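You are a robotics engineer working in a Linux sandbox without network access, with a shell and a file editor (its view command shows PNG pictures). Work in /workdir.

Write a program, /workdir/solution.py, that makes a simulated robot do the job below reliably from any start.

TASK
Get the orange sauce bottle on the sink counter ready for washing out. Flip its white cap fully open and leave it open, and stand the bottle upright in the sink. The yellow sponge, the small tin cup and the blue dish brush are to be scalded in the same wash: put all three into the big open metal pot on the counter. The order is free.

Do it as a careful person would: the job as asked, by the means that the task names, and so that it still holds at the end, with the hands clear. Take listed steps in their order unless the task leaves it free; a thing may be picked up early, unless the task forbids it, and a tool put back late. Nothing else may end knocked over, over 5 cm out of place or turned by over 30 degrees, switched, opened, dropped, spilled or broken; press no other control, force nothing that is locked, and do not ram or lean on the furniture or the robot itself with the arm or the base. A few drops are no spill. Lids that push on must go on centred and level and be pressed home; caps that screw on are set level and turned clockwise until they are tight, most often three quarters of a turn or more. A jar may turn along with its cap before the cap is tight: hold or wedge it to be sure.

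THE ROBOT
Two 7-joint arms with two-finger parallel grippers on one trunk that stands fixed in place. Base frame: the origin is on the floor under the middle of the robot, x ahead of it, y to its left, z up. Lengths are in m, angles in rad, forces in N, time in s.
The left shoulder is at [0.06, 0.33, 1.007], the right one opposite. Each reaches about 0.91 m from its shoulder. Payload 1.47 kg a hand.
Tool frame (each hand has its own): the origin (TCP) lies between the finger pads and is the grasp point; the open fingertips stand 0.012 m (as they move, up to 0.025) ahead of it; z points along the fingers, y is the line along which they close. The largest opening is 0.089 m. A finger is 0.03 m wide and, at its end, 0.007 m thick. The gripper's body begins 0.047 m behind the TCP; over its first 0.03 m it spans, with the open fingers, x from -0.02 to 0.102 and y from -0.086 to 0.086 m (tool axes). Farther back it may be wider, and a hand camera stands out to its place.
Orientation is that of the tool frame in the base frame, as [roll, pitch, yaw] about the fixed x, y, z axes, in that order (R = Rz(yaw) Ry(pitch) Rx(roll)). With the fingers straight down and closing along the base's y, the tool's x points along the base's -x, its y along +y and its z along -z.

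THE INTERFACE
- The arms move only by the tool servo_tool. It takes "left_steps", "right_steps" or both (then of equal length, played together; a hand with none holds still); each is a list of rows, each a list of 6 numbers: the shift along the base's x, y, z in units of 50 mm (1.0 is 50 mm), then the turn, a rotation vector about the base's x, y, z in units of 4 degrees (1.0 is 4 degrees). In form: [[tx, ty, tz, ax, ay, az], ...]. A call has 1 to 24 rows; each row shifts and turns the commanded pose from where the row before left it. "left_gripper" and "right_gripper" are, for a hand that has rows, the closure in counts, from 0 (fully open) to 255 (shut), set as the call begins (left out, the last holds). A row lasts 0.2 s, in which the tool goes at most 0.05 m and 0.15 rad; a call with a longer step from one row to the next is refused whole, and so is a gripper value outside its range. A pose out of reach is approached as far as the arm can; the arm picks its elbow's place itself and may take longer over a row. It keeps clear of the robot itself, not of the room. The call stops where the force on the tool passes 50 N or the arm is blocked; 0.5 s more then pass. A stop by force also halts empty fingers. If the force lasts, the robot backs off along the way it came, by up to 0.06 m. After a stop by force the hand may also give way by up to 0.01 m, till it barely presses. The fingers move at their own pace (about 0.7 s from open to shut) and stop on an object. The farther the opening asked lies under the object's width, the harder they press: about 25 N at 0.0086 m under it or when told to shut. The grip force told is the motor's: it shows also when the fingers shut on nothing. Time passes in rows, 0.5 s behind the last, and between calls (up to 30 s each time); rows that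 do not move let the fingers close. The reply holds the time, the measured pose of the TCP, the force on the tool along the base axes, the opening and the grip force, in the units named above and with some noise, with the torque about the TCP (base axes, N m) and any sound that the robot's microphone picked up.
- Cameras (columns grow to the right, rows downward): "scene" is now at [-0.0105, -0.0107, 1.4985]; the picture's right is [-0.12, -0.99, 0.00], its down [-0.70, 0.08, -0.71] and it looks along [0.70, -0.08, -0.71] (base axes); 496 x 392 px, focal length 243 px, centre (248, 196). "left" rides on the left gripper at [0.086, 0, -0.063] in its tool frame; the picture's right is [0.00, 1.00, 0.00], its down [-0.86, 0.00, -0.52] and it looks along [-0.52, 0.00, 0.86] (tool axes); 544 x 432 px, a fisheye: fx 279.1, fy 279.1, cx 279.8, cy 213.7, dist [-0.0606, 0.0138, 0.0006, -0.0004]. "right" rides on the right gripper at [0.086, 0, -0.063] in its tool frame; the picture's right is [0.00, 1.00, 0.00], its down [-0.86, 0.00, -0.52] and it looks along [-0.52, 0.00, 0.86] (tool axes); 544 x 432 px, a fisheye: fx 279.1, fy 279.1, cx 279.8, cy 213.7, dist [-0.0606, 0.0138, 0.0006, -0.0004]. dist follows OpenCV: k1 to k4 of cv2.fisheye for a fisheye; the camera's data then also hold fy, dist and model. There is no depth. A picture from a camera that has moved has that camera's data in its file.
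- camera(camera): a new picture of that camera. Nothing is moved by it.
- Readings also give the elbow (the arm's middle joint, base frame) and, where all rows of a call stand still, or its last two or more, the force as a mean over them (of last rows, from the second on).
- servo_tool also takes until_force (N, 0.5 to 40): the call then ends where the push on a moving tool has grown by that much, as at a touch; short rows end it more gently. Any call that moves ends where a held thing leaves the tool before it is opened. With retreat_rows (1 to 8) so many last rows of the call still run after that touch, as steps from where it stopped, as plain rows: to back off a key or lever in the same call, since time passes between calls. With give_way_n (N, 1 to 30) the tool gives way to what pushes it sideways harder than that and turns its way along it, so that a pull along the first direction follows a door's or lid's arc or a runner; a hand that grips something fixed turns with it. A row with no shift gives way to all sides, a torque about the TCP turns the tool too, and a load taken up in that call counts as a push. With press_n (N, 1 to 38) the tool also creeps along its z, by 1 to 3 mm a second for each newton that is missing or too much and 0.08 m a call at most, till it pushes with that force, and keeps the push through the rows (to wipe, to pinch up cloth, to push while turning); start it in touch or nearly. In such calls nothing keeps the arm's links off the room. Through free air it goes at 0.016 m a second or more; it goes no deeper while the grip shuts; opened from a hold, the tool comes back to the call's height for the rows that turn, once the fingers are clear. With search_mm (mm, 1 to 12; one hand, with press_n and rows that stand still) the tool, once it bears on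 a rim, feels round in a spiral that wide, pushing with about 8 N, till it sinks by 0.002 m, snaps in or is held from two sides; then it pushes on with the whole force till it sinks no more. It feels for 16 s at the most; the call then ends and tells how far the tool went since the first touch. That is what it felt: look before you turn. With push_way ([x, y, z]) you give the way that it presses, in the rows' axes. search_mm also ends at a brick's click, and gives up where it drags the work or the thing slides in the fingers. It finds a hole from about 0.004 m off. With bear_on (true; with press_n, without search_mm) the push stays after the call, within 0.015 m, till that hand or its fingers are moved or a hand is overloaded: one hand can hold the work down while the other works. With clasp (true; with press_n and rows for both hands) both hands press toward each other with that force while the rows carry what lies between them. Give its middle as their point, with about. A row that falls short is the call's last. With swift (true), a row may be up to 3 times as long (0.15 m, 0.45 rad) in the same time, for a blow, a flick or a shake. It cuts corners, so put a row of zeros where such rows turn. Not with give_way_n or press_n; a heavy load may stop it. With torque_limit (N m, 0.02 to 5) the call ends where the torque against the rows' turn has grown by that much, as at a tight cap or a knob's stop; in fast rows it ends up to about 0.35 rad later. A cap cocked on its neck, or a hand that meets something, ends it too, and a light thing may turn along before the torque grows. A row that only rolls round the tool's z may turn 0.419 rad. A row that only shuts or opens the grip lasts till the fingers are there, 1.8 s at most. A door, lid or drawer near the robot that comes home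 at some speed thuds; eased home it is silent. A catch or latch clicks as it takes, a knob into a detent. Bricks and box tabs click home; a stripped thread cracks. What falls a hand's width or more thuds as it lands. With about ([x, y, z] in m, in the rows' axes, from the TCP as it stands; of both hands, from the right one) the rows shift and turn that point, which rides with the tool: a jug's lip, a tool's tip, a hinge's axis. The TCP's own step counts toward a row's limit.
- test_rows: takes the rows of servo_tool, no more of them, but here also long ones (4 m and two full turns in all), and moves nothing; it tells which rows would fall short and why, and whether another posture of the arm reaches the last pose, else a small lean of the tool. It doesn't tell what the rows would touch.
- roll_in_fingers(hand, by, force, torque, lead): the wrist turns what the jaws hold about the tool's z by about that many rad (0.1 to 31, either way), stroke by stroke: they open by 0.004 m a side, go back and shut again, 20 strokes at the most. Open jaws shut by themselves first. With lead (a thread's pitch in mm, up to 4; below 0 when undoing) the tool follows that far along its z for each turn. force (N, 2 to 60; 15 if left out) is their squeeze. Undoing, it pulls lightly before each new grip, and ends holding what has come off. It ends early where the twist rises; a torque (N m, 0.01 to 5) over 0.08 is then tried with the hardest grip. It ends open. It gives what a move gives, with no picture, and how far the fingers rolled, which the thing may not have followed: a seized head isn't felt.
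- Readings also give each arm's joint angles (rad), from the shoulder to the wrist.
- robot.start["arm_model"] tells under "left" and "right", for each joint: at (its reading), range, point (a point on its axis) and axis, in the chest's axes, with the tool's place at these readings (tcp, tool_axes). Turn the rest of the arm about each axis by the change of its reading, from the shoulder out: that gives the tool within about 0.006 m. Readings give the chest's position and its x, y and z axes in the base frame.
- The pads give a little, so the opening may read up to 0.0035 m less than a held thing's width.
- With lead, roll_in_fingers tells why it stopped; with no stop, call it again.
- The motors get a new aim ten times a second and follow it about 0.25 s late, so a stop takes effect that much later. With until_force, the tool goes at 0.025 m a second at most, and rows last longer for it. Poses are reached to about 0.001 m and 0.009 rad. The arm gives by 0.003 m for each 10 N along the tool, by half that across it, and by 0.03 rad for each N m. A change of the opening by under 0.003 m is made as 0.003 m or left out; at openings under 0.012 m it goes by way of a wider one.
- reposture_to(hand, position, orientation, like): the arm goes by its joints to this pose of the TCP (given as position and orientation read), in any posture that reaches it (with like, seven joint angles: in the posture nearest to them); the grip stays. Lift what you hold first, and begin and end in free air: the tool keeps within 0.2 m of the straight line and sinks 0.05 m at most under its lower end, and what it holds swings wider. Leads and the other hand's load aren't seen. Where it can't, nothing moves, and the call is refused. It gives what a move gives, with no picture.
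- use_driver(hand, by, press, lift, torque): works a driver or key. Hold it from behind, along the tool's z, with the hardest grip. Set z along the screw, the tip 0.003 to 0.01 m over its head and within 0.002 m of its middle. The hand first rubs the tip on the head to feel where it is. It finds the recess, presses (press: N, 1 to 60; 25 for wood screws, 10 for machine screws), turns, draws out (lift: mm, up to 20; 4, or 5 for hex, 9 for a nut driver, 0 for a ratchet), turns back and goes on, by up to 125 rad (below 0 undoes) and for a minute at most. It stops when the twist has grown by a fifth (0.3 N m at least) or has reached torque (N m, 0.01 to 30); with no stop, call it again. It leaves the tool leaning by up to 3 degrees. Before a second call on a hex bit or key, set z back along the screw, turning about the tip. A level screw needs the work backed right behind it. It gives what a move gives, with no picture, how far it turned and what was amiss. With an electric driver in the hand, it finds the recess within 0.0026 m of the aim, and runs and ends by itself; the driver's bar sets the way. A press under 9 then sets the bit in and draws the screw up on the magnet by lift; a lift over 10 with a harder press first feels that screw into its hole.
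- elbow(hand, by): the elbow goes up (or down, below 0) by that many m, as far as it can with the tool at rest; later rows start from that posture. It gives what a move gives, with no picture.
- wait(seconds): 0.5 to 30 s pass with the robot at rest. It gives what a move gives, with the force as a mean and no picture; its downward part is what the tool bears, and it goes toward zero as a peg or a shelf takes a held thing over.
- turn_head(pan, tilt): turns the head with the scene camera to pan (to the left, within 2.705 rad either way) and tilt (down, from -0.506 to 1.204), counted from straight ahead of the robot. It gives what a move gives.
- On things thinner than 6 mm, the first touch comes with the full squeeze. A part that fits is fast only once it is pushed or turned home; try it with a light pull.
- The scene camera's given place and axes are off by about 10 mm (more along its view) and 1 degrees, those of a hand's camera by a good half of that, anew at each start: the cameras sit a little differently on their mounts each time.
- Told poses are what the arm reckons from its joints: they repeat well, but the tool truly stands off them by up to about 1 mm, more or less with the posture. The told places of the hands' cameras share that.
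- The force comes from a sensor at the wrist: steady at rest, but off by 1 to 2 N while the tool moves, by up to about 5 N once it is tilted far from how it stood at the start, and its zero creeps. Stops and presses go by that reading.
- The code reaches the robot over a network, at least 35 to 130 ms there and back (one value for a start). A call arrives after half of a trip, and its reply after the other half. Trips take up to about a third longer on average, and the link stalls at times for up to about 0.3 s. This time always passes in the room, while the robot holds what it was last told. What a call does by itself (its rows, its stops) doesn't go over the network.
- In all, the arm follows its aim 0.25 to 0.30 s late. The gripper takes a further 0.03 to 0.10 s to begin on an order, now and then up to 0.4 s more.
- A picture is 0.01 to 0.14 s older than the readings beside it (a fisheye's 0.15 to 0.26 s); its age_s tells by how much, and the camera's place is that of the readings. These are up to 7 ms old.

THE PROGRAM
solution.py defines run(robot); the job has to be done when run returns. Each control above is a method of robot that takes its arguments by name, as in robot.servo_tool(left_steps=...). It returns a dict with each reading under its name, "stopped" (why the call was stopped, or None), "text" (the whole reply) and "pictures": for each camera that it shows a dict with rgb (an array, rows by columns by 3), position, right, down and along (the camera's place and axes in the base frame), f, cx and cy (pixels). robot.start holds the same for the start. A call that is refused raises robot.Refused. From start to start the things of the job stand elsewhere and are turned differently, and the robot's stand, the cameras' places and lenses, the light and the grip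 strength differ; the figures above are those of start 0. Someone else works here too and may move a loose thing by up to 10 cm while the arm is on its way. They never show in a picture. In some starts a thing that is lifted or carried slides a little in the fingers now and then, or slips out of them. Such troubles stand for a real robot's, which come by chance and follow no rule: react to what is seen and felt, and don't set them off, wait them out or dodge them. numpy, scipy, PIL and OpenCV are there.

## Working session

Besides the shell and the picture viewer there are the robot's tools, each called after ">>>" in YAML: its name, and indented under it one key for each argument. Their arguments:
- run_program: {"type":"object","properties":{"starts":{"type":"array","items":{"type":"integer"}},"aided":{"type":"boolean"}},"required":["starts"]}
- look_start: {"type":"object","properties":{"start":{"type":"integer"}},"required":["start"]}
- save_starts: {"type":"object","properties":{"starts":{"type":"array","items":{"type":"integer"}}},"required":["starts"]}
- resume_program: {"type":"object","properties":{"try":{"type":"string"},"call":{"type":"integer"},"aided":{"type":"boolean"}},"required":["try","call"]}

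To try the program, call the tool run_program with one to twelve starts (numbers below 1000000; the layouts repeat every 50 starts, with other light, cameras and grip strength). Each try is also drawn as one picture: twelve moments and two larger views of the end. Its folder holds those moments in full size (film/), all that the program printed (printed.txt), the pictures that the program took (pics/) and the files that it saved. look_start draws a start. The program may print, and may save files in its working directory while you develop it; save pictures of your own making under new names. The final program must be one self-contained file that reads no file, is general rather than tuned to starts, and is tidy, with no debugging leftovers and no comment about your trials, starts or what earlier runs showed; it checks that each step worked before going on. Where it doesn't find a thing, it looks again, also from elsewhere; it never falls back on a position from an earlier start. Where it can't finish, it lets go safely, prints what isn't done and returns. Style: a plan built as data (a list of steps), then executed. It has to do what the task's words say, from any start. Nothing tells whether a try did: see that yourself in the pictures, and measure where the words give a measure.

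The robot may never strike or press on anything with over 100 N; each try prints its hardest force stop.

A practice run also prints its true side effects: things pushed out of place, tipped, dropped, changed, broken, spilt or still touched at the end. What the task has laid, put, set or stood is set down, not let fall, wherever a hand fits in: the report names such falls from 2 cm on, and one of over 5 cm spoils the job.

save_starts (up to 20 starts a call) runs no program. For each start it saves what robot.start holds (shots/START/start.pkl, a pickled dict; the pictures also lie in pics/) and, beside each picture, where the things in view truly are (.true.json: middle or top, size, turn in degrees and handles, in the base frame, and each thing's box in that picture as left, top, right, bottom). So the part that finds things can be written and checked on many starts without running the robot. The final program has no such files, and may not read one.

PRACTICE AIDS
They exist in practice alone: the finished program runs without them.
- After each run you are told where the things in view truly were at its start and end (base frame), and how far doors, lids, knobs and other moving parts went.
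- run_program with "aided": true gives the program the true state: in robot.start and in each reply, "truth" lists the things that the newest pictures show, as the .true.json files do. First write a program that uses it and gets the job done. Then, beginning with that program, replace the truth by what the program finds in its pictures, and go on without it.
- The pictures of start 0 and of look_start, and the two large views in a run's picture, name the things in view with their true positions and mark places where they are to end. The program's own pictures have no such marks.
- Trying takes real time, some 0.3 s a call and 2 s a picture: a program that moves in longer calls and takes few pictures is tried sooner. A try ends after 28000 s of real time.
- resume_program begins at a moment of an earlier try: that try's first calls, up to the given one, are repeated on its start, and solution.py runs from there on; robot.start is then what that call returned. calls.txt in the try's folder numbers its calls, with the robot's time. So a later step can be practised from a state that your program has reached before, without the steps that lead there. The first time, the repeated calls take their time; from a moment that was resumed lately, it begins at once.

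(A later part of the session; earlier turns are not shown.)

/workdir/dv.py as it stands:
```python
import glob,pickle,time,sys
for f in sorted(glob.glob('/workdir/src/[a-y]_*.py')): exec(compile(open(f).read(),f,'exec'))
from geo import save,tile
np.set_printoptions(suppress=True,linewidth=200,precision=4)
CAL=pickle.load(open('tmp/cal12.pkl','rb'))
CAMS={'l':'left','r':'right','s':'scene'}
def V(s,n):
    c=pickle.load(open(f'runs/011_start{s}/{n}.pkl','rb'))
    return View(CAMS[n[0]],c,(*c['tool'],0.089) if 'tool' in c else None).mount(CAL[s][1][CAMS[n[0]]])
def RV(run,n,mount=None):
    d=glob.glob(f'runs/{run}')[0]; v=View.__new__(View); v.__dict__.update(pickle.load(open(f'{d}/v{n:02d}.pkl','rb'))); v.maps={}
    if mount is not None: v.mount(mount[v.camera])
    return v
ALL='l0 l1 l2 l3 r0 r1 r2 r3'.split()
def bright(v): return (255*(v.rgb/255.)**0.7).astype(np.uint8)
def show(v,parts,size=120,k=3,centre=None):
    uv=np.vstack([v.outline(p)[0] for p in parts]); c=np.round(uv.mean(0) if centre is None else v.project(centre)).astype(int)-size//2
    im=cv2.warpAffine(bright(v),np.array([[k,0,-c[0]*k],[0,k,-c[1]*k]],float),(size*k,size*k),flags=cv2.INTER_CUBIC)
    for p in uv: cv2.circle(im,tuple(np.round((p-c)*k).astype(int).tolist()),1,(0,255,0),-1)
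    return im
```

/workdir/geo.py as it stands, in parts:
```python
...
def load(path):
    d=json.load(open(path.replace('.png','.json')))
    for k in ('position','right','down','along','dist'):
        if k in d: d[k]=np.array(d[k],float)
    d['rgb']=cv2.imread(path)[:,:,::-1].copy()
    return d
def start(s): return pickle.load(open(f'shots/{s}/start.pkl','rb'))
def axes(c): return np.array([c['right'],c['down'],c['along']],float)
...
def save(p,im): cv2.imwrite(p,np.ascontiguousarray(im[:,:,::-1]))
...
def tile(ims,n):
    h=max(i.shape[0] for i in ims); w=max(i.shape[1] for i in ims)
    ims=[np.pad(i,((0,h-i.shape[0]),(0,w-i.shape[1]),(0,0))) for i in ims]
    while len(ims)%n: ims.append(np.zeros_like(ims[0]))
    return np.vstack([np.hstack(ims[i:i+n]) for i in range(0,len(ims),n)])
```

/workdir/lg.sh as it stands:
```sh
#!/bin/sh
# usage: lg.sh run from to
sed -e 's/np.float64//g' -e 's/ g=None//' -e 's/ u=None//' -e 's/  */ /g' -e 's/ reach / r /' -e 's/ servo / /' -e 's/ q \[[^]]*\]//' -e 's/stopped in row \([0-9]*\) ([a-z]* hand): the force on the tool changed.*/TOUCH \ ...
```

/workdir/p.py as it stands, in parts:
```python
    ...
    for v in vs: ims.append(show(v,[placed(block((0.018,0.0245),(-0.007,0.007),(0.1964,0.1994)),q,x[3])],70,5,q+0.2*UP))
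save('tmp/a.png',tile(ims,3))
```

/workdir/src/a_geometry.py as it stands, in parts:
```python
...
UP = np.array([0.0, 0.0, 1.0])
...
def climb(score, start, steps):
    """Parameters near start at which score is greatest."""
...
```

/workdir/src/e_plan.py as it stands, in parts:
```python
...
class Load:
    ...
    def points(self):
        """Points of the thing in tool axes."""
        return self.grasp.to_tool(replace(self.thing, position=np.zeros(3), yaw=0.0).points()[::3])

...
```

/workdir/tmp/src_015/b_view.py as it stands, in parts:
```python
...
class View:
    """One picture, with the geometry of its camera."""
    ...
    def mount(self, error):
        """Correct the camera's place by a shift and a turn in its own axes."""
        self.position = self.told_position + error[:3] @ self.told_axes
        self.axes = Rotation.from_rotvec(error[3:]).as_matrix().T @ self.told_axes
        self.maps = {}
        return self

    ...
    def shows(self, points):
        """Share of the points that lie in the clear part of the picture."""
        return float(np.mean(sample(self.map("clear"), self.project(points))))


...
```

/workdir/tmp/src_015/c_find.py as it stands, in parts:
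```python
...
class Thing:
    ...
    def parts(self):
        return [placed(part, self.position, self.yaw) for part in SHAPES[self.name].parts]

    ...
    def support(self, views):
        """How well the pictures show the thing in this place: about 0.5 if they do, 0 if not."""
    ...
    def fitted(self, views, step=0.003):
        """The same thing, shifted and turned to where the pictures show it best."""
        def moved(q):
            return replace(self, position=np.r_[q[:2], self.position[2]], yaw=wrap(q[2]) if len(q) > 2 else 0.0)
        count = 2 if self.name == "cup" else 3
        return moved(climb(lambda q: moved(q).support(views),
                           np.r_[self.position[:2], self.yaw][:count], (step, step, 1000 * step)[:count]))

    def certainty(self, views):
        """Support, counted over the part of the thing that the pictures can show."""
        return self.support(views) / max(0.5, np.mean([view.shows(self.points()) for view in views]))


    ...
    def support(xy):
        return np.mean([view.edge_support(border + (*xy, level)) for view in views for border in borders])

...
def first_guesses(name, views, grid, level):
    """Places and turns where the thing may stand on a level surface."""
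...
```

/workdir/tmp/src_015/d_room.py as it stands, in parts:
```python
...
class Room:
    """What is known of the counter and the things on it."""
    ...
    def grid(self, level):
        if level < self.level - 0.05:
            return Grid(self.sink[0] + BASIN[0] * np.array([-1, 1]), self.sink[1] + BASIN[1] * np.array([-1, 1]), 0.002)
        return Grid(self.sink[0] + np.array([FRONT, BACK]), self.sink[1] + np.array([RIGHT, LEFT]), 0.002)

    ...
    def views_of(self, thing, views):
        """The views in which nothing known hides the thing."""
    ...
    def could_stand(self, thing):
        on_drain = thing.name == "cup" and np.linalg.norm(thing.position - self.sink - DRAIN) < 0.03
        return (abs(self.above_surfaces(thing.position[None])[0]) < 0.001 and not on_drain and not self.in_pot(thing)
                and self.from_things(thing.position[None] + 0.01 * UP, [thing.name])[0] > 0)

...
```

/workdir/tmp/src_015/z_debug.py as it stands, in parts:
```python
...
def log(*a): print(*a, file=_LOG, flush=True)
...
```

>>> run_program:
  starts: [14,15,16,17,18,19,7,8,51,55,62,104]

```text
start 14: the program ran to its end; ended at 472 s after 252 calls; force stops 0; side effects: none; picture: runs/020_start14/film.png
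truly, at the start (base frame, m): 
truly, at the end (base frame, m): burger sauce bottle flip lid middle [0.674, -0.271, 0.908], turned to 150.0 degrees (shut 0.0, open 150.0); burger sauce bottle middle [0.635, -0.279, 0.802], turned -79.0 degrees; stock pot middle [0.677, 0.085, 0.92], turned -50.0 degrees; dish brush middle [0.678, 0.076, 0.903], turned 5.0 degrees; printed tea towel middle [0.564, 0.45, 0.831], its own corners [[0.464, 0.292, 0.831], [0.472, 0.293, 0.833], [0.447, 0.59, 0.833], [0.447, 0.589, 0.831]], 52% lying open; tap spout middle [0.7, -0.488, 1.177], turned to 0.0 degrees (shut -45.0, open 45.0); kitchen tap middle [0.7, -0.462, 1.04], turned to -0.0 degrees (shut 0.0, open 180.0)
truly, parts that move: burger sauce bottle flip lid turns from 0 (shut) to 150 (open) degrees: -0 at the start, -0 to 150 on the way, 150 at the end; tap spout turns from -45 (shut) to 45 (open) degrees: 0 at the start, 0 to 0 on the way, 0 at the end; kitchen tap turns from 0 (shut) to 180 (open) degrees: -0 at the start, -0 to -0 on the way, -0 at the end
survey 59 [ 0.67 -0.28] bo [-0.225  0.48 ] -167 br [-0.207  0.274] 90 sp [-0.186 -0.22 ] 58 cu [-0.026  0.543] 0
cap 16 0.0
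cap -142 153.0
cap -169 135.0
real 1032 views 39

start 15: the program ran to its end; ended at 496 s after 259 calls; force stops 0; side effects: none; picture: runs/020_start15/film.png
truly, at the start (base frame, m): 
truly, at the end (base frame, m): burger sauce bottle flip lid middle [0.719, -0.215, 0.907], turned to 150.0 degrees (shut 0.0, open 150.0); burger sauce bottle middle [0.68, -0.224, 0.802], turned -77.0 degrees; stock pot middle [0.727, 0.135, 0.92], turned -50.0 degrees; dish brush middle [0.725, 0.145, 0.903], turned 15.0 degrees; printed tea towel middle [0.614, 0.5, 0.831], its own corners [[0.514, 0.342, 0.831], [0.522, 0.343, 0.833], [0.497, 0.64, 0.833], [0.497, 0.639, 0.831]], 52% lying open; tap spout middle [0.75, -0.438, 1.177], turned to 0.0 degrees (shut -45.0, open 45.0); kitchen tap middle [0.75, -0.412, 1.04], turned to -0.0 degrees (shut 0.0, open 180.0)
truly, parts that move: burger sauce bottle flip lid turns from 0 (shut) to 150 (open) degrees: -0 at the start, -0 to 150 on the way, 150 at the end; tap spout turns from -45 (shut) to 45 (open) degrees: 0 at the start, 0 to 0 on the way, 0 at the end; kitchen tap turns from 0 (shut) to 180 (open) degrees: -0 at the start, -0 to -0 on the way, -0 at the end
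survey 62 [ 0.72 -0.22] br [-0.205  0.269] 90 sp [-0.185 -0.218] 61 cu [-0.026  0.54 ] 0
cap 2 0.0
cap -142 153.0
cap -167 150.0
real 1083 views 42

start 16: the program ran to its end; ended at 563 s after 299 calls; force stops 0; side effects: none; picture: runs/020_start16/film.png
truly, at the start (base frame, m): 
truly, at the end (base frame, m): burger sauce bottle flip lid middle [0.673, -0.265, 0.908], turned to 150.0 degrees (shut 0.0, open 150.0); burger sauce bottle middle [0.634, -0.276, 0.802], turned -75.0 degrees; stock pot middle [0.677, 0.085, 0.92], turned -50.0 degrees; dish brush middle [0.679, 0.085, 0.906], turned -2.0 degrees; printed tea towel middle [0.564, 0.45, 0.831], its own corners [[0.464, 0.292, 0.831], [0.472, 0.293, 0.833], [0.447, 0.59, 0.833], [0.447, 0.589, 0.831]], 52% lying open; tap spout middle [0.7, -0.488, 1.177], turned to 0.0 degrees (shut -45.0, open 45.0); kitchen tap middle [0.7, -0.462, 1.04], turned to -0.0 degrees (shut 0.0, open 180.0)
truly, parts that move: burger sauce bottle flip lid turns from 0 (shut) to 150 (open) degrees: -0 at the start, -0 to 150 on the way, 150 at the end; tap spout turns from -45 (shut) to 45 (open) degrees: 0 at the start, 0 to 0 on the way, 0 at the end; kitchen tap turns from 0 (shut) to 180 (open) degrees: -0 at the start, -0 to -0 on the way, -0 at the end
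survey 59 [ 0.67 -0.28] bo [-0.236  0.467] 170 br [-0.207  0.273] 90 sp [-0.187 -0.217] 59 cu [-0.028  0.544] 0
Trouble in the step 'put the brush into the pot': the brush isn't where it was
survey 278 [ 0.67 -0.28] bo [-0.236  0.468] 171 br [-0.189  0.219] 89
cap -9 0.0
cap -139 144.0
cap -164 135.0
real 1237 views 50

start 17: the program ran to its end; ended at 469 s after 254 calls; force stops 0; side effects: none; picture: runs/020_start17/film.png
truly, at the start (base frame, m): 
truly, at the end (base frame, m): burger sauce bottle flip lid middle [0.671, -0.313, 0.908], turned to 150.0 degrees (shut 0.0, open 150.0); burger sauce bottle middle [0.633, -0.323, 0.802], turned -75.0 degrees; stock pot middle [0.677, 0.035, 0.92], turned -50.0 degrees; dish brush middle [0.677, 0.038, 0.907], turned -128.0 degrees; printed tea towel middle [0.564, 0.4, 0.831], its own corners [[0.464, 0.242, 0.831], [0.472, 0.243, 0.833], [0.447, 0.54, 0.833], [0.447, 0.539, 0.831]], 52% lying open; tap spout middle [0.7, -0.538, 1.177], turned to 0.0 degrees (shut -45.0, open 45.0); kitchen tap middle [0.7, -0.512, 1.04], turned to -0.0 degrees (shut 0.0, open 180.0)
truly, parts that move: burger sauce bottle flip lid turns from 0 (shut) to 150 (open) degrees: -0 at the start, -0 to 150 on the way, 150 at the end; tap spout turns from -45 (shut) to 45 (open) degrees: 0 at the start, 0 to 0 on the way, 0 at the end; kitchen tap turns from 0 (shut) to 180 (open) degrees: -0 at the start, -0 to -0 on the way, -0 at the end
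survey 58 [ 0.67 -0.32] bo [-0.187  0.502] 88 br [-0.238  0.232] 90 sp [-0.186 -0.22 ] 58 cu [-0.027  0.54 ] 0
cap -91 0.0
cap -139 153.0
cap -164 156.0
real 1067 views 39

start 18: the program ran to its end; ended at 562 s after 304 calls; force stops 0; side effects: none; picture: runs/020_start18/film.png
truly, at the start (base frame, m): 
truly, at the end (base frame, m): burger sauce bottle flip lid middle [0.672, -0.266, 0.908], turned to 150.0 degrees (shut 0.0, open 150.0); burger sauce bottle middle [0.634, -0.275, 0.802], turned -77.0 degrees; stock pot middle [0.677, 0.085, 0.92], turned -50.0 degrees; dish brush middle [0.678, 0.089, 0.908], turned -124.0 degrees; printed tea towel middle [0.564, 0.45, 0.831], its own corners [[0.464, 0.292, 0.831], [0.472, 0.293, 0.833], [0.447, 0.59, 0.833], [0.447, 0.589, 0.831]], 52% lying open; tap spout middle [0.7, -0.488, 1.177], turned to 0.0 degrees (shut -45.0, open 45.0); kitchen tap middle [0.7, -0.462, 1.04], turned to -0.0 degrees (shut 0.0, open 180.0)
truly, parts that move: burger sauce bottle flip lid turns from 0 (shut) to 150 (open) degrees: -0 at the start, -0 to 150 on the way, 150 at the end; tap spout turns from -45 (shut) to 45 (open) degrees: 0 at the start, 0 to 0 on the way, 0 at the end; kitchen tap turns from 0 (shut) to 180 (open) degrees: -0 at the start, -0 to -0 on the way, -0 at the end
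survey 61 [ 0.67 -0.27] bo [-0.188  0.504] 91 br [-0.221  0.228] 91 sp [-0.184 -0.218] 61 cu [-0.029  0.542] 0
Trouble in the step 'put the brush into the pot': the brush isn't where it was
survey 273 [ 0.67 -0.27] bo [-0.188  0.504] -89 br [-0.21   0.163] 90
cap -91 0.0
cap -141 153.0
cap -165 159.0
real 1211 views 50

start 19: the program ran to its end; ended at 465 s after 250 calls; force stops 0; side effects: none; picture: runs/020_start19/film.png
truly, at the start (base frame, m): 
truly, at the end (base frame, m): burger sauce bottle flip lid middle [0.722, -0.313, 0.907], turned to 150.0 degrees (shut 0.0, open 150.0); burger sauce bottle middle [0.684, -0.324, 0.802], turned -74.0 degrees; stock pot middle [0.727, 0.035, 0.92], turned -50.0 degrees; dish brush middle [0.728, 0.037, 0.899], turned 10.0 degrees; printed tea towel middle [0.614, 0.4, 0.831], its own corners [[0.514, 0.242, 0.831], [0.522, 0.243, 0.833], [0.497, 0.54, 0.833], [0.497, 0.539, 0.831]], 52% lying open
truly, parts that move: burger sauce bottle flip lid turns from 0 (shut) to 150 (open) degrees: -0 at the start, -0 to 150 on the way, 150 at the end; kitchen tap turns from 0 (shut) to 180 (open) degrees: -0 at the start, -0 to -0 on the way, -0 at the end; tap spout turns from -45 (shut) to 45 (open) degrees: 0 at the start, 0 to 0 on the way, 0 at the end
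survey 59 [ 0.72 -0.32] bo [-0.235  0.508] 176 br [-0.207  0.273] 90 sp [-0.185 -0.222] 61 cu [-0.028  0.541] 0
cap -3 0.0
cap -137 150.0
cap -164 147.0
real 1036 views 39

start 7: the program ran to its end; ended at 579 s after 308 calls; force stops 0; side effects: none; picture: runs/020_start7/film.png
truly, at the start (base frame, m): 
truly, at the end (base frame, m): burger sauce bottle flip lid middle [0.674, -0.325, 0.908], turned to 150.0 degrees (shut 0.0, open 150.0); burger sauce bottle middle [0.634, -0.326, 0.802], turned -89.0 degrees; kitchen sink top [0.668, -0.325, 0.703], turned 0.0 degrees; kitchen sponge middle [0.658, 0.086, 0.848]; stock pot middle [0.677, 0.035, 0.92], turned -50.0 degrees; tin cup middle [0.653, -0.011, 0.861], turned -10.0 degrees; dish brush middle [0.676, 0.043, 0.902], turned 13.0 degrees; printed tea towel middle [0.564, 0.4, 0.831], its own corners [[0.464, 0.242, 0.831], [0.472, 0.243, 0.833], [0.447, 0.54, 0.833], [0.447, 0.539, 0.831]], 52% lying open; tap spout middle [0.7, -0.538, 1.177], turned to 0.0 degrees (shut -45.0, open 45.0); kitchen tap middle [0.7, -0.512, 1.04], turned to -0.0 degrees (shut 0.0, open 180.0)
truly, parts that move: burger sauce bottle flip lid turns from 0 (shut) to 150 (open) degrees: -0 at the start, -0 to 150 on the way, 150 at the end; tap spout turns from -45 (shut) to 45 (open) degrees: 0 at the start, 0 to 0 on the way, 0 at the end; kitchen tap turns from 0 (shut) to 180 (open) degrees: -0 at the start, -0 to -0 on the way, -0 at the end
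survey 59 [ 0.67 -0.33] bo [-0.233  0.467] 177 br [-0.207  0.273] 90 sp [-0.188 -0.221] 58 cu [-0.028  0.543] 0
cap 178 0.0
cap -139 150.0
Trouble in the step 'stand the bottle in the sink': the load didn't come to rest where it should
survey 516 [ 0.67 -0.33] bo [-0.19   0.343] -148
cap -179 147.0
real 1218 views 50

start 8: the program ran to its end; ended at 481 s after 258 calls; force stops 0; side effects: none; picture: runs/020_start8/film.png
truly, at the start (base frame, m): 
truly, at the end (base frame, m): burger sauce bottle flip lid middle [0.673, -0.214, 0.908], turned to 150.0 degrees (shut 0.0, open 150.0); burger sauce bottle middle [0.635, -0.224, 0.802], turned -75.0 degrees; stock pot middle [0.677, 0.135, 0.92], turned -50.0 degrees; dish brush middle [0.678, 0.137, 0.899], turned 10.0 degrees; tap spout middle [0.7, -0.438, 1.177], turned to 0.0 degrees (shut -45.0, open 45.0); printed tea towel middle [0.564, 0.5, 0.831], its own corners [[0.464, 0.342, 0.831], [0.472, 0.343, 0.833], [0.447, 0.64, 0.833], [0.447, 0.639, 0.831]], 52% lying open; kitchen tap middle [0.7, -0.412, 1.04], turned to -0.0 degrees (shut 0.0, open 180.0)
truly, parts that move: burger sauce bottle flip lid turns from 0 (shut) to 150 (open) degrees: -0 at the start, -0 to 150 on the way, 150 at the end; tap spout turns from -45 (shut) to 45 (open) degrees: 0 at the start, 0 to 0 on the way, 0 at the end; kitchen tap turns from 0 (shut) to 180 (open) degrees: -0 at the start, -0 to -0 on the way, -0 at the end
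survey 61 [ 0.67 -0.23] bo [-0.228  0.499] -177 br [-0.208  0.273] 90 sp [-0.187 -0.218] 61 cu [-0.027  0.544] 0
cap 5 0.0
cap -138 153.0
cap -163 150.0
real 1077 views 39

start 51: the program ran to its end; ended at 478 s after 258 calls; force stops 0; side effects: none; picture: runs/020_start51/film.png
truly, at the start (base frame, m): 
truly, at the end (base frame, m): burger sauce bottle flip lid middle [0.773, -0.167, 0.908], turned to 150.0 degrees (shut 0.0, open 150.0); burger sauce bottle middle [0.735, -0.175, 0.802], turned -78.0 degrees; stock pot middle [0.777, 0.185, 0.92], turned -50.0 degrees
truly, parts that move: burger sauce bottle flip lid turns from 0 (shut) to 150 (open) degrees: -0 at the start, -0 to 150 on the way, 150 at the end; kitchen tap turns from 0 (shut) to 180 (open) degrees: -0 at the start, -0 to -0 on the way, -0 at the end; tap spout turns from -45 (shut) to 45 (open) degrees: 0 at the start, 0 to 0 on the way, 0 at the end
survey 59 [ 0.77 -0.18] bo [-0.219  0.461] 173 br [-0.207  0.273] 90 sp [-0.188 -0.219] 62 cu [-0.027  0.544] 0
cap 174 0.0
cap -144 147.0
cap -168 147.0
real 1058 views 39

start 55: the program ran to its end; ended at 480 s after 262 calls; force stops 0; side effects: none; picture: runs/020_start55/film.png
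truly, at the start (base frame, m): 
truly, at the end (base frame, m): burger sauce bottle flip lid middle [0.721, -0.313, 0.908], turned to 150.0 degrees (shut 0.0, open 150.0); burger sauce bottle middle [0.683, -0.323, 0.802], turned -75.0 degrees; stock pot middle [0.727, 0.035, 0.92], turned -50.0 degrees; dish brush middle [0.728, 0.03, 0.902], turned 7.0 degrees; printed tea towel middle [0.614, 0.4, 0.831], its own corners [[0.514, 0.242, 0.831], [0.522, 0.243, 0.833], [0.497, 0.54, 0.833], [0.497, 0.539, 0.831]], 52% lying open
truly, parts that move: burger sauce bottle flip lid turns from 0 (shut) to 150 (open) degrees: -0 at the start, -0 to 150 on the way, 150 at the end; kitchen tap turns from 0 (shut) to 180 (open) degrees: -0 at the start, -0 to -0 on the way, -0 at the end; tap spout turns from -45 (shut) to 45 (open) degrees: 0 at the start, 0 to 0 on the way, 0 at the end
survey 58 [ 0.72 -0.32] bo [-0.188  0.504] -91 br [-0.216  0.281] 91 sp [-0.186 -0.219] 60 cu [-0.029  0.542] 0
cap -90 0.0
cap -139 153.0
cap -165 153.0
real 1077 views 39

start 62: the program ran to its end; ended at 555 s after 311 calls; force stops 0; side effects: none; picture: runs/020_start62/film.png
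truly, at the start (base frame, m): 
truly, at the end (base frame, m): burger sauce bottle flip lid middle [0.622, -0.265, 0.908], turned to 150.0 degrees (shut 0.0, open 150.0); burger sauce bottle middle [0.584, -0.275, 0.802], turned -74.0 degrees; stock pot middle [0.628, 0.085, 0.92], turned -50.0 degrees; dish brush middle [0.63, 0.085, 0.905], turned 1.0 degrees; tap spout middle [0.65, -0.488, 1.177], turned to 0.0 degrees (shut -45.0, open 45.0); printed tea towel middle [0.514, 0.45, 0.831], its own corners [[0.414, 0.292, 0.831], [0.422, 0.293, 0.833], [0.397, 0.59, 0.833], [0.397, 0.589, 0.831]], 52% lying open; kitchen tap middle [0.65, -0.462, 1.04], turned to -0.0 degrees (shut 0.0, open 180.0)
truly, parts that move: burger sauce bottle flip lid turns from 0 (shut) to 150 (open) degrees: -0 at the start, -0 to 150 on the way, 150 at the end; tap spout turns from -45 (shut) to 45 (open) degrees: 0 at the start, 0 to 0 on the way, 0 at the end; kitchen tap turns from 0 (shut) to 180 (open) degrees: -0 at the start, -0 to -0 on the way, -0 at the end
survey 59 [ 0.62 -0.28] bo [-0.224  0.484] -174 br [-0.208  0.272] 90 sp [-0.187 -0.22 ] 59 cu [-0.03   0.541] 0
Trouble in the step 'put the cup into the pot': the left arm didn't get there: stopped in row 4 (left hand): the held thing left the tool; the commanded pose is now the measured one
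survey 230 [ 0.62 -0.28] bo [-0.224  0.485] -174 br [-0.208  0.272] 90 cu [-0.029  0.54 ] 0
cap 8 0.0
cap -139 150.0
cap -163 147.0
real 1176 views 50

start 104: the program ran to its end; ended at 464 s after 260 calls; force stops 0; side effects: none; picture: runs/020_start104/film.png
truly, at the start (base frame, m): 
truly, at the end (base frame, m): burger sauce bottle flip lid middle [0.621, -0.215, 0.908], turned to 150.0 degrees (shut 0.0, open 150.0); burger sauce bottle middle [0.583, -0.225, 0.802], turned -76.0 degrees; stock pot middle [0.627, 0.135, 0.92], turned -50.0 degrees; dish brush middle [0.627, 0.137, 0.904], turned -114.0 degrees; tap spout middle [0.65, -0.438, 1.177], turned to 0.0 degrees (shut -45.0, open 45.0); kitchen tap middle [0.65, -0.412, 1.04], turned to -0.0 degrees (shut 0.0, open 180.0); printed tea towel middle [0.514, 0.5, 0.831], its own corners [[0.414, 0.342, 0.831], [0.422, 0.343, 0.833], [0.397, 0.64, 0.833], [0.397, 0.639, 0.831]], 52% lying open
truly, parts that move: burger sauce bottle flip lid turns from 0 (shut) to 150 (open) degrees: -0 at the start, -0 to 150 on the way, 150 at the end; tap spout turns from -45 (shut) to 45 (open) degrees: 0 at the start, 0 to 0 on the way, 0 at the end; kitchen tap turns from 0 (shut) to 180 (open) degrees: -0 at the start, -0 to -0 on the way, -0 at the end
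survey 58 [ 0.62 -0.23] bo [-0.188  0.506] 91 br [-0.224  0.285] -87 sp [-0.189 -0.216] 60 cu [-0.028  0.544] 0
cap -93 0.0
cap -140 147.0
cap -167 135.0
real 1041 views 39
```

```bash
cd /workdir && ./lg.sh 020_start62 1 400 | grep -B5 -A3 "TROUBLE" | cut -c1-200; echo; ./lg.sh 020_start7 1 500 | grep -B9 -A5 "TROUBLE" | cut -c1-170; cat tmp/mv1.txt | tail -n +6; python3 - <<'E'
from dv import *
vs=[RV('020_start15',n) for n in range(1,10)]
import re
s=open('runs/020_start15/log.txt').read(); print([l[:110] for l in s.split('\n') if l.startswith(('SURVEY','CONFIRM bottle'))][:2])
E
```

```text
 162.8 left n=1 -> [0.5982 0.2856 0.9237] side 70 turn 68 lean [-19. 7.] r 0.121 F [-0.3, 0.5, 0.4] w 0.0887 gf 0.2
 165.8 left n=12 u=4.0 -> [0.5907 0.2681 0.8724] side 70 turn 70 lean [-19. 7.] r 0.141 F [-0.2, 0.6, 0.4] w 0.0887 gf 0.1
 167.3 left n=1 g=255 -> [0.5906 0.2683 0.8726] side 70 turn 69 lean [-19. 7.] r 0.140 F [-0.1, 0.6, 0.6] w 0.0769 gf 27.8
 168.8 left n=4 -> [0.5907 0.268 0.8873] side 70 turn 70 lean [-19. 7.] r 0.137 F [-0.4, 0.4, -0.2] w 0.0769 gf 28.0
 170.2 left n=24 -> [0.5877 0.2839 0.9513] side 70 turn 68 lean [-19. 7.] r 0.121 F [0.4, 0.2, 0.2] w 0.0 gf 3.1 stopped in row 4 (left hand): the held thing left the tool; the commanded pose is now t
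TROUBLE the left arm didn't get there: stopped in row 4 (left hand): the held thing left the tool; the commanded pose is now the measured one
 171.6 left n=1 g=0 -> [0.5875 0.2842 0.9515] side 70 turn 68 lean [-19. 7.] r 0.121 F [-0.1, 0.5, -0.1] w 0.0887 gf 0.1
 173.2 left n=5 -> [0.5962 0.3069 1.0174] side 70 turn 66 lean [-19. 7.] r 0.085 F [-0.2, 0.5, 0.1] w 0.0887 gf 0.0
 174.0 left n=1 g=0 -> [0.5962 0.3067 1.0171] side 70 turn 66 lean [-19. 7.] r 0.085 F [-0.1, 0.5, -0.1] w 0.0887 gf 0.1

 415.1 right n=1 -> [0.4607 0.0006 1.0799] side 41 turn 2 lean [ 13. -15.] r 0.181 F [-0.6, -0.8, 0.0] w 0.0695 gf 0.1
 418.1 right n=12 u=4.0 -> [0.4743 0.014 1.0267] side 41 turn 1 lean [ 13. -15.] r 0.197 F [0.1, -0.3, 0.4] w 0.0695 gf 0.1
 419.9 right n=1 g=255 -> [0.4746 0.0136 1.0268] side 41 turn 1 lean [ 13. -15.] r 0.197 F [0.4, -1.0, 0.1] w 0.0392 gf 27.5
 421.2 right n=3 -> [0.4753 0.0143 1.0418] side 41 turn 1 lean [ 13. -15.] r 0.188 F [-0.3, 0.0, -5.6] w 0.0392 gf 27.6
 426.6 right n=24 u=3.0 -> [ 0.5252 -0.097 1.0419] side 33 turn 7 lean [ 11. -16.] r 0.200 F [-0.1, 0.0, -6.1] w 0.0392 gf 27.3
 432.1 right n=24 u=3.0 -> [ 0.5754 -0.2051 1.042 ] side 25 turn 13 lean [ 8. -18.] r 0.192 F [-0.5, -0.2, -5.9] w 0.0392 gf 27.3
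 437.5 right n=24 u=3.0 -> [ 0.6243 -0.3143 1.0412] side 17 turn 18 lean [ 6. -19.] r 0.161 F [-0.6, -0.4, -5.8] w 0.0392 gf 27.7
 438.7 right n=3 u=3.0 -> [ 0.6293 -0.3272 1.0425] side 16 turn 18 lean [ 6. -19.] r 0.157 F [-0.6, -0.1, -6.4] w 0.0392 gf 28.2
 444.4 right n=24 u=4.0 -> [ 0.6291 -0.3267 0.9285] side 16 turn 18 lean [ 6. -19.] r 0.202 F [-0.1, -0.1, -5.4] w 0.0392 gf 27.5 TOUCH 24
TROUBLE the load didn't come to rest where it should
 449.9 right n=24 -> [ 0.5262 -0.0984 1.0419] side 32 turn 7 lean [ 10. -17.] r 0.201 F [-0.5, -0.4, -5.6] w 0.0392 gf 27.8
 452.3 right n=9 -> [0.475 0.014 1.0423] side 40 turn 1 lean [ 13. -16.] r 0.189 F [-0.5, -0.4, -6.1] w 0.0392 gf 27.8
 454.5 right n=11 u=3.0 -> [0.4751 0.0143 1.0327] side 41 turn 1 lean [ 13. -15.] r 0.193 F [-0.3, 0.0, -4.8] w 0.0392 gf 28.2 TOUCH 8
 455.5 right n=1 g=54 -> [0.4752 0.0144 1.033 ] side 41 turn 1 lean [ 13. -16.] r 0.193 F [-0.1, -0.3, 0.3] w 0.0695 gf 0.0
 457.2 right n=5 -> [ 0.4568 -0.0025 1.0982] side 41 turn 1 lean [ 13. -15.] r 0.175 F [-0.4, 0.0, -0.1] w 0.0695 gf 0.0
(5, 'cup') [ 0.05 -0.05] [-0.041  0.611] cuL brR brR brR brR boR 62 FAIL ['neither hand can move the sponge', 'no way into the pot for the brush', "the bottle can't be brought between the hands"]
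(14, 'cup') [0.05 0.05] [-0.1    0.519] spR spL brL cuL boL boR 22  ['neither hand can move the cup']
(4, 'sponge') [0.05 0.1 ] [-0.202 -0.131] spR spL brL cuL boL boR 21  ['neither hand can move the cup']
(5, 'sponge') [ 0.05 -0.05] [-0.203 -0.15 ] brR brL spR spL boL cuL cuL boR 184  ['neither hand can move the sponge', 'neither hand can move the cup']
(2, 'bottle') [-0.05 -0.05] [-0.114  0.554] spR spL brL boL cuL boR 37  ['neither hand can move the cup']
(5, 'bottle') [ 0.05 -0.05] [-0.166  0.517] brL spR spL cuL boL boR 28  ['neither hand can move the sponge', 'neither hand can move the cup']
(9, 'bottle') [0.05 0.1 ] [-0.125  0.531] spR spL brL boL cuL cuL boR 52  ['neither hand can move the cup']
{('none', 'ok'): 14, ('none', 'trouble'): 2, ('brush', 'ok'): 14, ('brush', 'trouble'): 2, ('cup', 'ok'): 13, ('cup', 'trouble'): 2, ('cup', 'fail'): 1, ('sponge', 'ok'): 14, ('sponge', 'trouble'): 2, ('bottle', 'ok'): 13, ('bottle', 'trouble'): 3}
["SURVEY sink [ 0.716  -0.222   0.8314] pot [0.0091 0.3574 0.    ] {'left': array([ 5.8,  2.9, 11. , -4.9, -0.2,", 'CONFIRM bottle [0.5001 0.2491 0.8314] yaw -178.0 lid 0 shift [-0.6 -0.1  0. ] 0.2 cert [np.float64(0.72), np.f']
```

```bash
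cd /workdir && cat > tmp/slides.py <<'E'
import re,glob,sys
for d in sorted(sum((glob.glob(f'runs/{r}_start*') for r in sys.argv[1:]),[])):
    out=[];name=None
    for l in open(d+'/log.txt'):
        if l.startswith('CARRY'): name=l.split()[2]; z0=None
        m=re.search(r'g=(\d+) u=None -> \[\s*(\S+)\s+(\S+)\s+([\d.]+)',l)
        if m and name:
            g,z=int(m[1]),float(m[4])
            if g>100 and (name!='brush' or g==255): z0=z
            elif z0 is not None and g<100:
                if name=='bottle': dz=z-z0; out.append(round((dz+(0.127 if dz<-0.06 else 0))*1000,1))
                name=None
    print(d[5:],out,end='; ')
E
python3 tmp/slides.py 015 020; python3 - <<'E'
from dv import *
vs=[RV('020_start15',n) for n in range(1,10)]
room=Room(np.array([0.716,-0.222,0.8314])); room.pot=room.sink+[0.0091,0.3574,0]; room.handles=130
t=Thing('bottle',np.array([0.5001,0.2491,0.8314]),-178)
print(); print([round(t.certainty([v]),2) for v in room.views_of(t,vs)],[vs.index(v)+1 for v in room.views_of(t,vs)])
for xy,yaw in first_guesses('bottle',vs,room.grid(room.level),room.level)[::4]:
    th=Thing('bottle',np.r_[xy,room.level],yaw); sh=room.views_of(th,vs); print(xy,len(sh),room.could_stand(th), th.fitted(sh,0.005) if sh else None)
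save('tmp/a.png',tile([show(v,t.parts(),160,2) for v in room.views_of(t,vs)],4))
E
```

```text
015_start10 [2.9, 4.7, 0.8]; 015_start11 [0.4, 1.5]; 015_start12 [2.2, 4.2]; 015_start13 [-0.1, 0.8]; 015_start2 [0.0, 1.3]; 015_start3 [0.2, 0.7]; 015_start4 [0.1, 1.3]; 015_start5 [0.5, 1.4]; 015_start6 [0.3, 1.3]; 015_start7 [3.9]; 015_start8 [0.5]; 015_start9 [0.0, 0.7]; 020_start104 [0.0, 1.2]; 020_start14 [0.3, 1.2]; 020_start15 [0.3, 1.4]; 020_start16 [0.0, 1.1]; 020_start17 [0.3, 1.3]; 020_start18 [0.4, -0.0]; 020_start19 [0.3, 1.3]; 020_start51 [0.2, 1.3]; 020_start55 [0.4, 1.0]; 020_start62 [0.2, 1.4]; 020_start7 [0.3, 6.2, 4.2]; 020_start8 [0.6, 1.5]; 
[np.float64(0.06), np.float64(0.22), np.float64(0.55), 0.68] [1, 3, 4, 8]
[0.4954 0.2767] 2 True Thing(name='bottle', position=array([0.4987, 0.2775, 0.8314]), yaw=np.float64(100.85048854515378), lid_angle=0.0)
[0.8974 0.6233] 1 True Thing(name='bottle', position=array([0.8928, 0.6313, 0.8314]), yaw=np.float64(-132.84791445513895), lid_angle=0.0)
[0.852  0.5118] 2 True Thing(name='bottle', position=array([0.8558, 0.5077, 0.8314]), yaw=np.float64(-147.2816909381325), lid_angle=0.0)
[0.9056 0.5632] 0 True None
```

View /workdir/tmp/a.png

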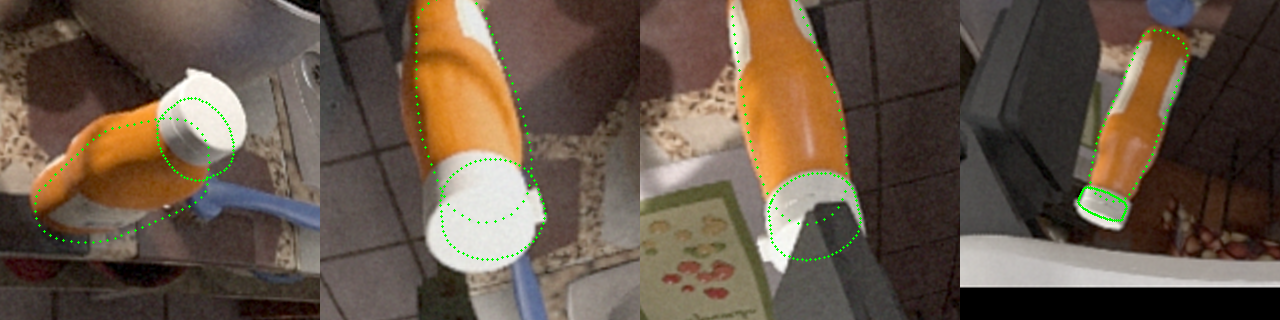

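```bash
cd /workdir && ls shots/15/pics; python3 - <<'E'
from dv import *
import json
for f in glob.glob('shots/15/pics/*scene*.true.json'):
    for t in json.load(open(f)):
        if 'bottle' in t.get('name',''): print({k:t[k] for k in t if k in('name','centre','yaw')})
vs=[RV('020_start15',n) for n in range(1,10)]
room=Room(np.array([0.716,-0.222,0.8314])); room.pot=room.sink+[0.0091,0.3574,0]; room.handles=130
t=Thing('bottle',np.array([0.5001,0.2491,0.8314]),-178); sh=room.views_of(t,vs)
for y in (0.25,0.26,0.27):
    f=replace(t,position=np.array([0.5,y,0.8314])).fitted(sh,0.005); print(f,[round(float(f.certainty([v])),2) for v in sh],[round(v.shows(f.points()),2) for v in vs])
E
grep -E "SURVEY|CONFIRM bottle|CAP" runs/020_start15/log.txt | cut -c1-220
```

```text
000_left.json
000_left.png
000_right.json
000_right.png
000_scene.json
000_scene.png
Thing(name='bottle', position=array([0.4971, 0.2535, 0.8314]), yaw=np.float64(-175.156585734648), lid_angle=0.0) [0.07, 0.5, 0.46, 0.63] [1.0, 0.13, 1.0, 0.55, 0.01, 0.26, 0.14, 0.46, 0.0]
Thing(name='bottle', position=array([0.4966, 0.2535, 0.8314]), yaw=np.float64(-173.18449187777534), lid_angle=0.0) [0.06, 0.53, 0.44, 0.62] [1.0, 0.12, 1.0, 0.54, 0.01, 0.26, 0.14, 0.46, 0.0]
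Thing(name='bottle', position=array([0.4973, 0.2543, 0.8314]), yaw=np.float64(-165.61325355013628), lid_angle=0.0) [0.06, 0.46, 0.43, 0.68] [1.0, 0.13, 1.0, 0.53, 0.01, 0.26, 0.14, 0.46, 0.0]
SURVEY sink [ 0.716  -0.222   0.8314] pot [0.0091 0.3574 0.    ] {'left': array([ 5.8,  2.9, 11. , -4.9, -0.2, -2.8]), 'right': array([-9.2,  5.3,  2.8, -0.9,  7.5, -5.4])} 119
CONFIRM bottle [0.5001 0.2491 0.8314] yaw -178.0 lid 0 shift [-0.6 -0.1  0. ] 0.2 cert [np.float64(0.72), np.float64(0.79), np.float64(0.74)]
CAP bottle [0.5002 0.2492 0.8314] yaw 2.0 lid 0 tab [np.float64(22.4), np.float64(-12.6), np.float64(11.7), np.float64(-17.0), np.float64(0.9), np.float64(-2.8)]
CONFIRM bottle [0.5003 0.2488 0.8314] yaw 1.6 lid 0 shift [ 0.2 -0.4  0. ] -0.4 cert [np.float64(0.86)]
CONFIRM bottle [0.5003 0.249  0.8314] yaw 4.2 lid 0 shift [-0.   0.2  0. ] 2.6 cert [np.float64(0.85), np.float64(0.85)]
CONFIRM bottle [0.5293 0.0215 0.8314] yaw -144.5 lid 0 shift [1.4 1.8 0. ] -2.3 cert [np.float64(0.69)]
CONFIRM bottle [0.5292 0.021  0.8314] yaw -143.4 lid 0 shift [-0.2 -0.5  0. ] 1.1 cert [np.float64(0.66), np.float64(0.44)]
CONFIRM bottle [0.5275 0.0219 0.8314] yaw -141.7 lid 150 shift [-1.7  0.8  0. ] 1.7 cert [np.float64(0.76), np.float64(0.49), np.float64(0.69)]
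CAP bottle [0.5278 0.0217 0.8314] yaw -141.7 lid 153 tab [np.float64(-0.8), np.float64(0.9), np.float64(-1.2), np.float64(-4.8), np.float64(-8.1), np.float64(-8.5)]
CONFIRM bottle [0.5274 0.0224 0.8314] yaw -144.9 lid 153 shift [-0.4  0.7  0. ] -3.2 cert [np.float64(0.92)]
CONFIRM bottle [0.5273 0.0221 0.8314] yaw -143.1 lid 153 shift [-0.1 -0.3  0. ] 1.8 cert [np.float64(0.91), np.float64(0.67)]
CONFIRM bottle [ 0.6793 -0.2233  0.7044] yaw -166.8 lid 153 shift [-1.4 -0.5  0. ] -0.4 cert [np.float64(0.91), np.float64(0.67), np.float64(0.53)]
CAP bottle [ 0.6792 -0.2234  0.7044] yaw -166.8 lid 150 tab [np.float64(-11.7), np.float64(-6.3), np.float64(1.0), np.float64(1.0), np.float64(1.6), np.float64(-1.1)]
```

```bash
cd /workdir && ls shots/15 | tr '\n' ' '; python3 - <<'E'
from dv import *
import json
for f in glob.glob('shots/15/**/*scene*true.json',recursive=True):
    d=json.load(open(f)); print([{k:t[k] for k in t if k in('centre','yaw')} for t in (d if isinstance(d,list) else d.get('things',[])) if t.get('name','').endswith('bottle')])
vs=[RV('020_start15',n) for n in range(1,10)]
t=Thing('bottle',np.array([0.5001,0.2491,0.8314]),-178)
for k in (0,2,3,7):
    f=max((replace(t,position=np.array([x,y,0.8314])).fitted([vs[k]],0.005) for y in (0.25,0.265,0.28) for x in (0.49,0.505)),key=lambda f:f.support([vs[k]])); print(k+1,f.position,round(f.yaw),round(f.certainty([vs[k]]),2))
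E
grep -h "^SURVEY" runs/020_start*/log.txt | cut -c1-220 | sed 's/array//g' | cut -c50-
```

```text
pics start.pkl 1 [0.5099 0.2471 0.8314] 174 0.59
3 [0.4949 0.254  0.8314] -174 0.6
4 [0.5011 0.2468 0.8314] 171 0.71
8 [0.498  0.2393 0.8314] -171 0.87
 0.3607 0.    ] {'left': ([ 2.7, -0.3, -8.5, -1.6,  2.7,  0.4]), 'right': ([ -2.9,   5.4,  -1.9,  -3. , -11.6,  -3.5])} 126
 0.3626 0.    ] {'left': ([  2.2,  -1.6,  -1.7,  -2.4,  -4.8, -11.8]), 'right': ([-1.5, -4. ,  5.8,  1.5, -4.4,  1.5])} 108
 0.3574 0.    ] {'left': ([ 5.8,  2.9, 11. , -4.9, -0.2, -2.8]), 'right': ([-9.2,  5.3,  2.8, -0.9,  7.5, -5.4])} 119
 0.361  0.    ] {'left': ([-0. ,  2.6, -2.2,  5.2,  3.3, 12.3]), 'right': ([ -3.3,   3.6, -10.1,   5.1,   3.9,   2.5])} 126
 0.361  0.    ] {'left': ([-0. ,  2.6, -2.2,  5.2,  3.3, 12.3]), 'right': ([ -3.3,   3.6, -10.1,   5.1,   3.9,   2.5])} 119
 0.3569 0.    ] {'left': ([ 4.5, -2.2,  1.8, -7.9,  6.3,  4.2]), 'right': ([ 3.4, -0.4,  7.4, 12.3, -0.3, -3.3])} 149
 0.3603 0.    ] {'left': ([ 2.6,  0.3, -7.7, -8.4,  0.1, -2.5]), 'right': ([  1.7,   9.2, -10.1,   1.6, -12.4,  -3.3])} 133
 0.3605 0.    ] {'left': ([ 2.6,  0.3, -7.7, -8.4,  0.1, -2.5]), 'right': ([  1.7,   9.2, -10.1,   1.6, -12.4,  -3.3])} 112
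 0.359  0.    ] {'left': ([ 6.2,  0.9, -8.3,  4.9, -3.8, -3. ]), 'right': ([-0.5,  3.5,  7.4,  0.4, 10.8, -5. ])} 124
 0.363  0.    ] {'left': ([  8.3,  -6. , -10.6,  -0.2,  -1.4,  -8. ]), 'right': ([-0.8,  0.2,  2.5,  3.3,  4.8,  8.8])} 129
3595 0.    ] {'left': ([-2.5,  4.8, 13.2, 10.2, -3. , -9.7]), 'right': ([-7.7,  3.6, -3.2, -6.1, -1.9,  8.4])} 131
 0.3605 0.    ] {'left': ([ 5.7,  5.7, -1.7,  3.2, -7.3,  5.3]), 'right': ([-2. , -0.3, -3.3,  8.9, -1.3, -9.1])} 106
 0.3602 0.    ] {'left': ([ 5.7,  5.7, -1.7,  3.2, -7.3,  5.3]), 'right': ([-2. , -0.3, -3.3,  8.9, -1.3, -9.1])} 81
 0.3582 0.    ] {'left': ([-0.3,  1.6,  0.9, -4. ,  1.3,  2.3]), 'right': ([ 1.2, -1.3,  2.6, 11.4,  3.4, -3. ])} 117
 0.3611 0.    ] {'left': ([-0.3,  1.6,  0.9, -4. ,  1.3,  2.3]), 'right': ([ 1.2, -1.3,  2.6, 11.4,  3.4, -3. ])} 107
 0.3615 0.    ] {'left': ([ 6.6,  1.1,  6.3, -9. ,  3.3, -7.3]), 'right': ([ 3.5, -0.2, -2.7,  7. ,  8.3,  6.8])} 125
```

```bash
cd /workdir && find shots/15 -type f | head -20; python3 - <<'E'
from dv import *
S=pickle.load(open('shots/15/start.pkl','rb'))
v1=RV('020_start15',1); vs=[View('scene',S['pictures']['scene']),View('left',S['pictures']['left']).mount(np.array([5.8,2.9,11,-4.9,-0.2,-2.8])/1000)]+[RV('020_start15',n) for n in (1,3,4)]
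t=Thing('bottle',np.array([0.5001,0.2491,0.8314]),-178)
import os
later=[n for n in range(10,30) if RV('020_start15',n).shows(t.points())>0.9][:3]; print(later)
save('tmp/a.png',tile([show(v,t.parts(),160,2) for v in vs+[RV('020_start15',n) for n in later]],4))
E
head -8 runs/020_start15/log.txt | cut -c1-200
```

```text
shots/15/start.pkl
shots/15/pics/000_scene.png
shots/15/pics/000_left.json
shots/15/pics/000_left.png
shots/15/pics/000_scene.json
shots/15/pics/000_right.png
shots/15/pics/000_right.json
[17, 26, 27]
  0.8 servo left n=1 g=0 u=None -> [0.338  0.1975 1.26  ] side 180 turn -155 lean [-0.  0.] reach 0.089 F [-0.1, -0.1, 0.0] w 0.0887 gf 0.1 q [ 1.03 -0.39 -0.37  1.51 -0.15  1.99 -2.52]
  1.6 servo right n=1 g=0 u=None -> [ 0.3085 -0.0858  1.2691] side -180 turn 136 lean [0. 0.] reach 0.063 F [0.1, -0.2, 0.0] w 0.0887 gf 0.1 q [ 0.71 -0.2   0.05  1.35  0.01  1.99 -2.38]
  5.1 repos left n=0 g=None u=None -> [0.3595 0.4003 1.1502] side -0 turn -20 lean [ -0. -31.] reach 0.300 F [0.1, 0.1, 0.2] w 0.0887 gf 0.0 q [-0.04 -1.   -0.17  2.46 -0.06  1.14 -0.16]
  8.4 repos right n=0 g=None u=None -> [ 0.3198 -0.4003  1.1697] side -0 turn 24 lean [  0. -31.] reach 0.291 F [-0.1, -0.2, 0.1] w 0.0887 gf 0.1 q [-0.04 -1.11 -0.17  2.42 -0.07  1.28 -0.16]
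  9.3 servo left n=1 g=None u=None -> [0.3607 0.4    1.1501] side 0 turn -19 lean [  0. -31.] reach 0.298 F [0.1, 0.2, 0.0] w 0.0887 gf 0.0 q [-0.04 -0.99 -0.16  2.45 -0.06  1.15 -0.15]
  view 1 left
  13.7 servo left n=9 g=None u=None -> [0.5993 0.42   1.1205] side 0 turn -11 lean [  0. -31.] reach 0.182 F [0.1, 0.2, 0.1] w 0.0887 gf 0.0 q [ 0.07 -0.17 -0.25  1.98  0.07  0.78 -0.22]
  view 2 left
```

View /workdir/tmp/a.png

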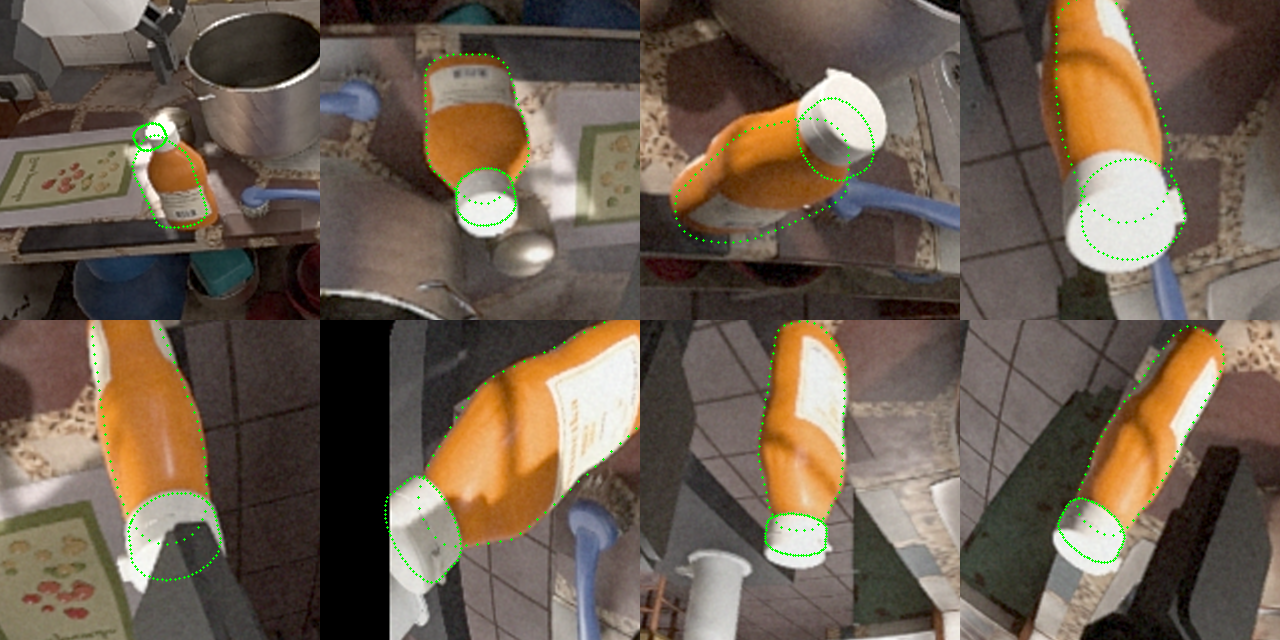

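```bash
cd /workdir && python3 - <<'E'
from dv import *
vs=[RV('020_start15',n) for n in range(1,10)]
m0=np.array([5.8,2.9,11,-4.9,-0.2,-2.8])/1000
L=[RV('020_start15',n) for n in (1,3,4,17,26,27)]
t=Thing('bottle',np.array([0.5001,0.2491,0.8314]),-178)
br=Thing('brush',np.array([0.716-0.205,-0.222+0.269,0.8314]),90)
print('now',[round(float(t.certainty([v])),2) for v in L],'brush',[round(float(br.certainty([v])),2) for v in vs], br.fitted([vs[0]]).position)
def setm(m):
    for v in L:
        keep=v.maps; v.mount(m); v.maps=keep
def sc(q):
    setm(q[:6]); return replace(t,position=np.r_[q[6:8],0.8314],yaw=q[8]).support(L)
q=np.r_[m0,0.5,0.249,-178]
for k in range(3): q=climb(sc,q,[0.003]*3+[0.005]*3+[0.003,0.003,3])
sc(q); t2=replace(t,position=np.r_[q[6:8],0.8314],yaw=q[8]); print(q[:6]*1000,q[6:],[round(float(t2.certainty([v])),2) for v in L])
for v in L: print(v.told_position.round(3), np.degrees(np.arccos((t.position+0.15*UP-v.position)@v.axes[2]/np.linalg.norm(t.position+0.15*UP-v.position))).round(), v.focal, v.centre, v.dist)
E
```

```text
now [0.06, 0.22, 0.55, 0.72, 0.82, 0.7] brush [0.06, 0.49, 0.14, 0.5, 0.49, 0.17, 0.3, 0.37, 0.01] [0.5184 0.0439 0.8314]
[ 5.5544  3.2617 11.449  -3.822  -0.7672 -2.4791] [   0.5004    0.2494 -177.8657] [0.75, 0.74, 0.86, 0.74, 0.84, 0.71]
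[0.403 0.4   1.249] 35.0 [279.1 279.1] [279.8 213.7] [-0.0606  0.0138  0.0006 -0.0004]
[0.505 0.384 1.195] 6.0 [279.1 279.1] [279.8 213.7] [-0.0606  0.0138  0.0006 -0.0004]
[0.51  0.073 1.192] 24.0 [279.1 279.1] [279.8 213.7] [-0.0606  0.0138  0.0006 -0.0004]
[0.636 0.416 1.14 ] 51.0 [279.1 279.1] [279.8 213.7] [-0.0606  0.0138  0.0006 -0.0004]
[0.647 0.57  1.202] 27.0 [279.1 279.1] [279.8 213.7] [-0.0606  0.0138  0.0006 -0.0004]
[0.499 0.543 1.202] 35.0 [279.1 279.1] [279.8 213.7] [-0.0606  0.0138  0.0006 -0.0004]
```

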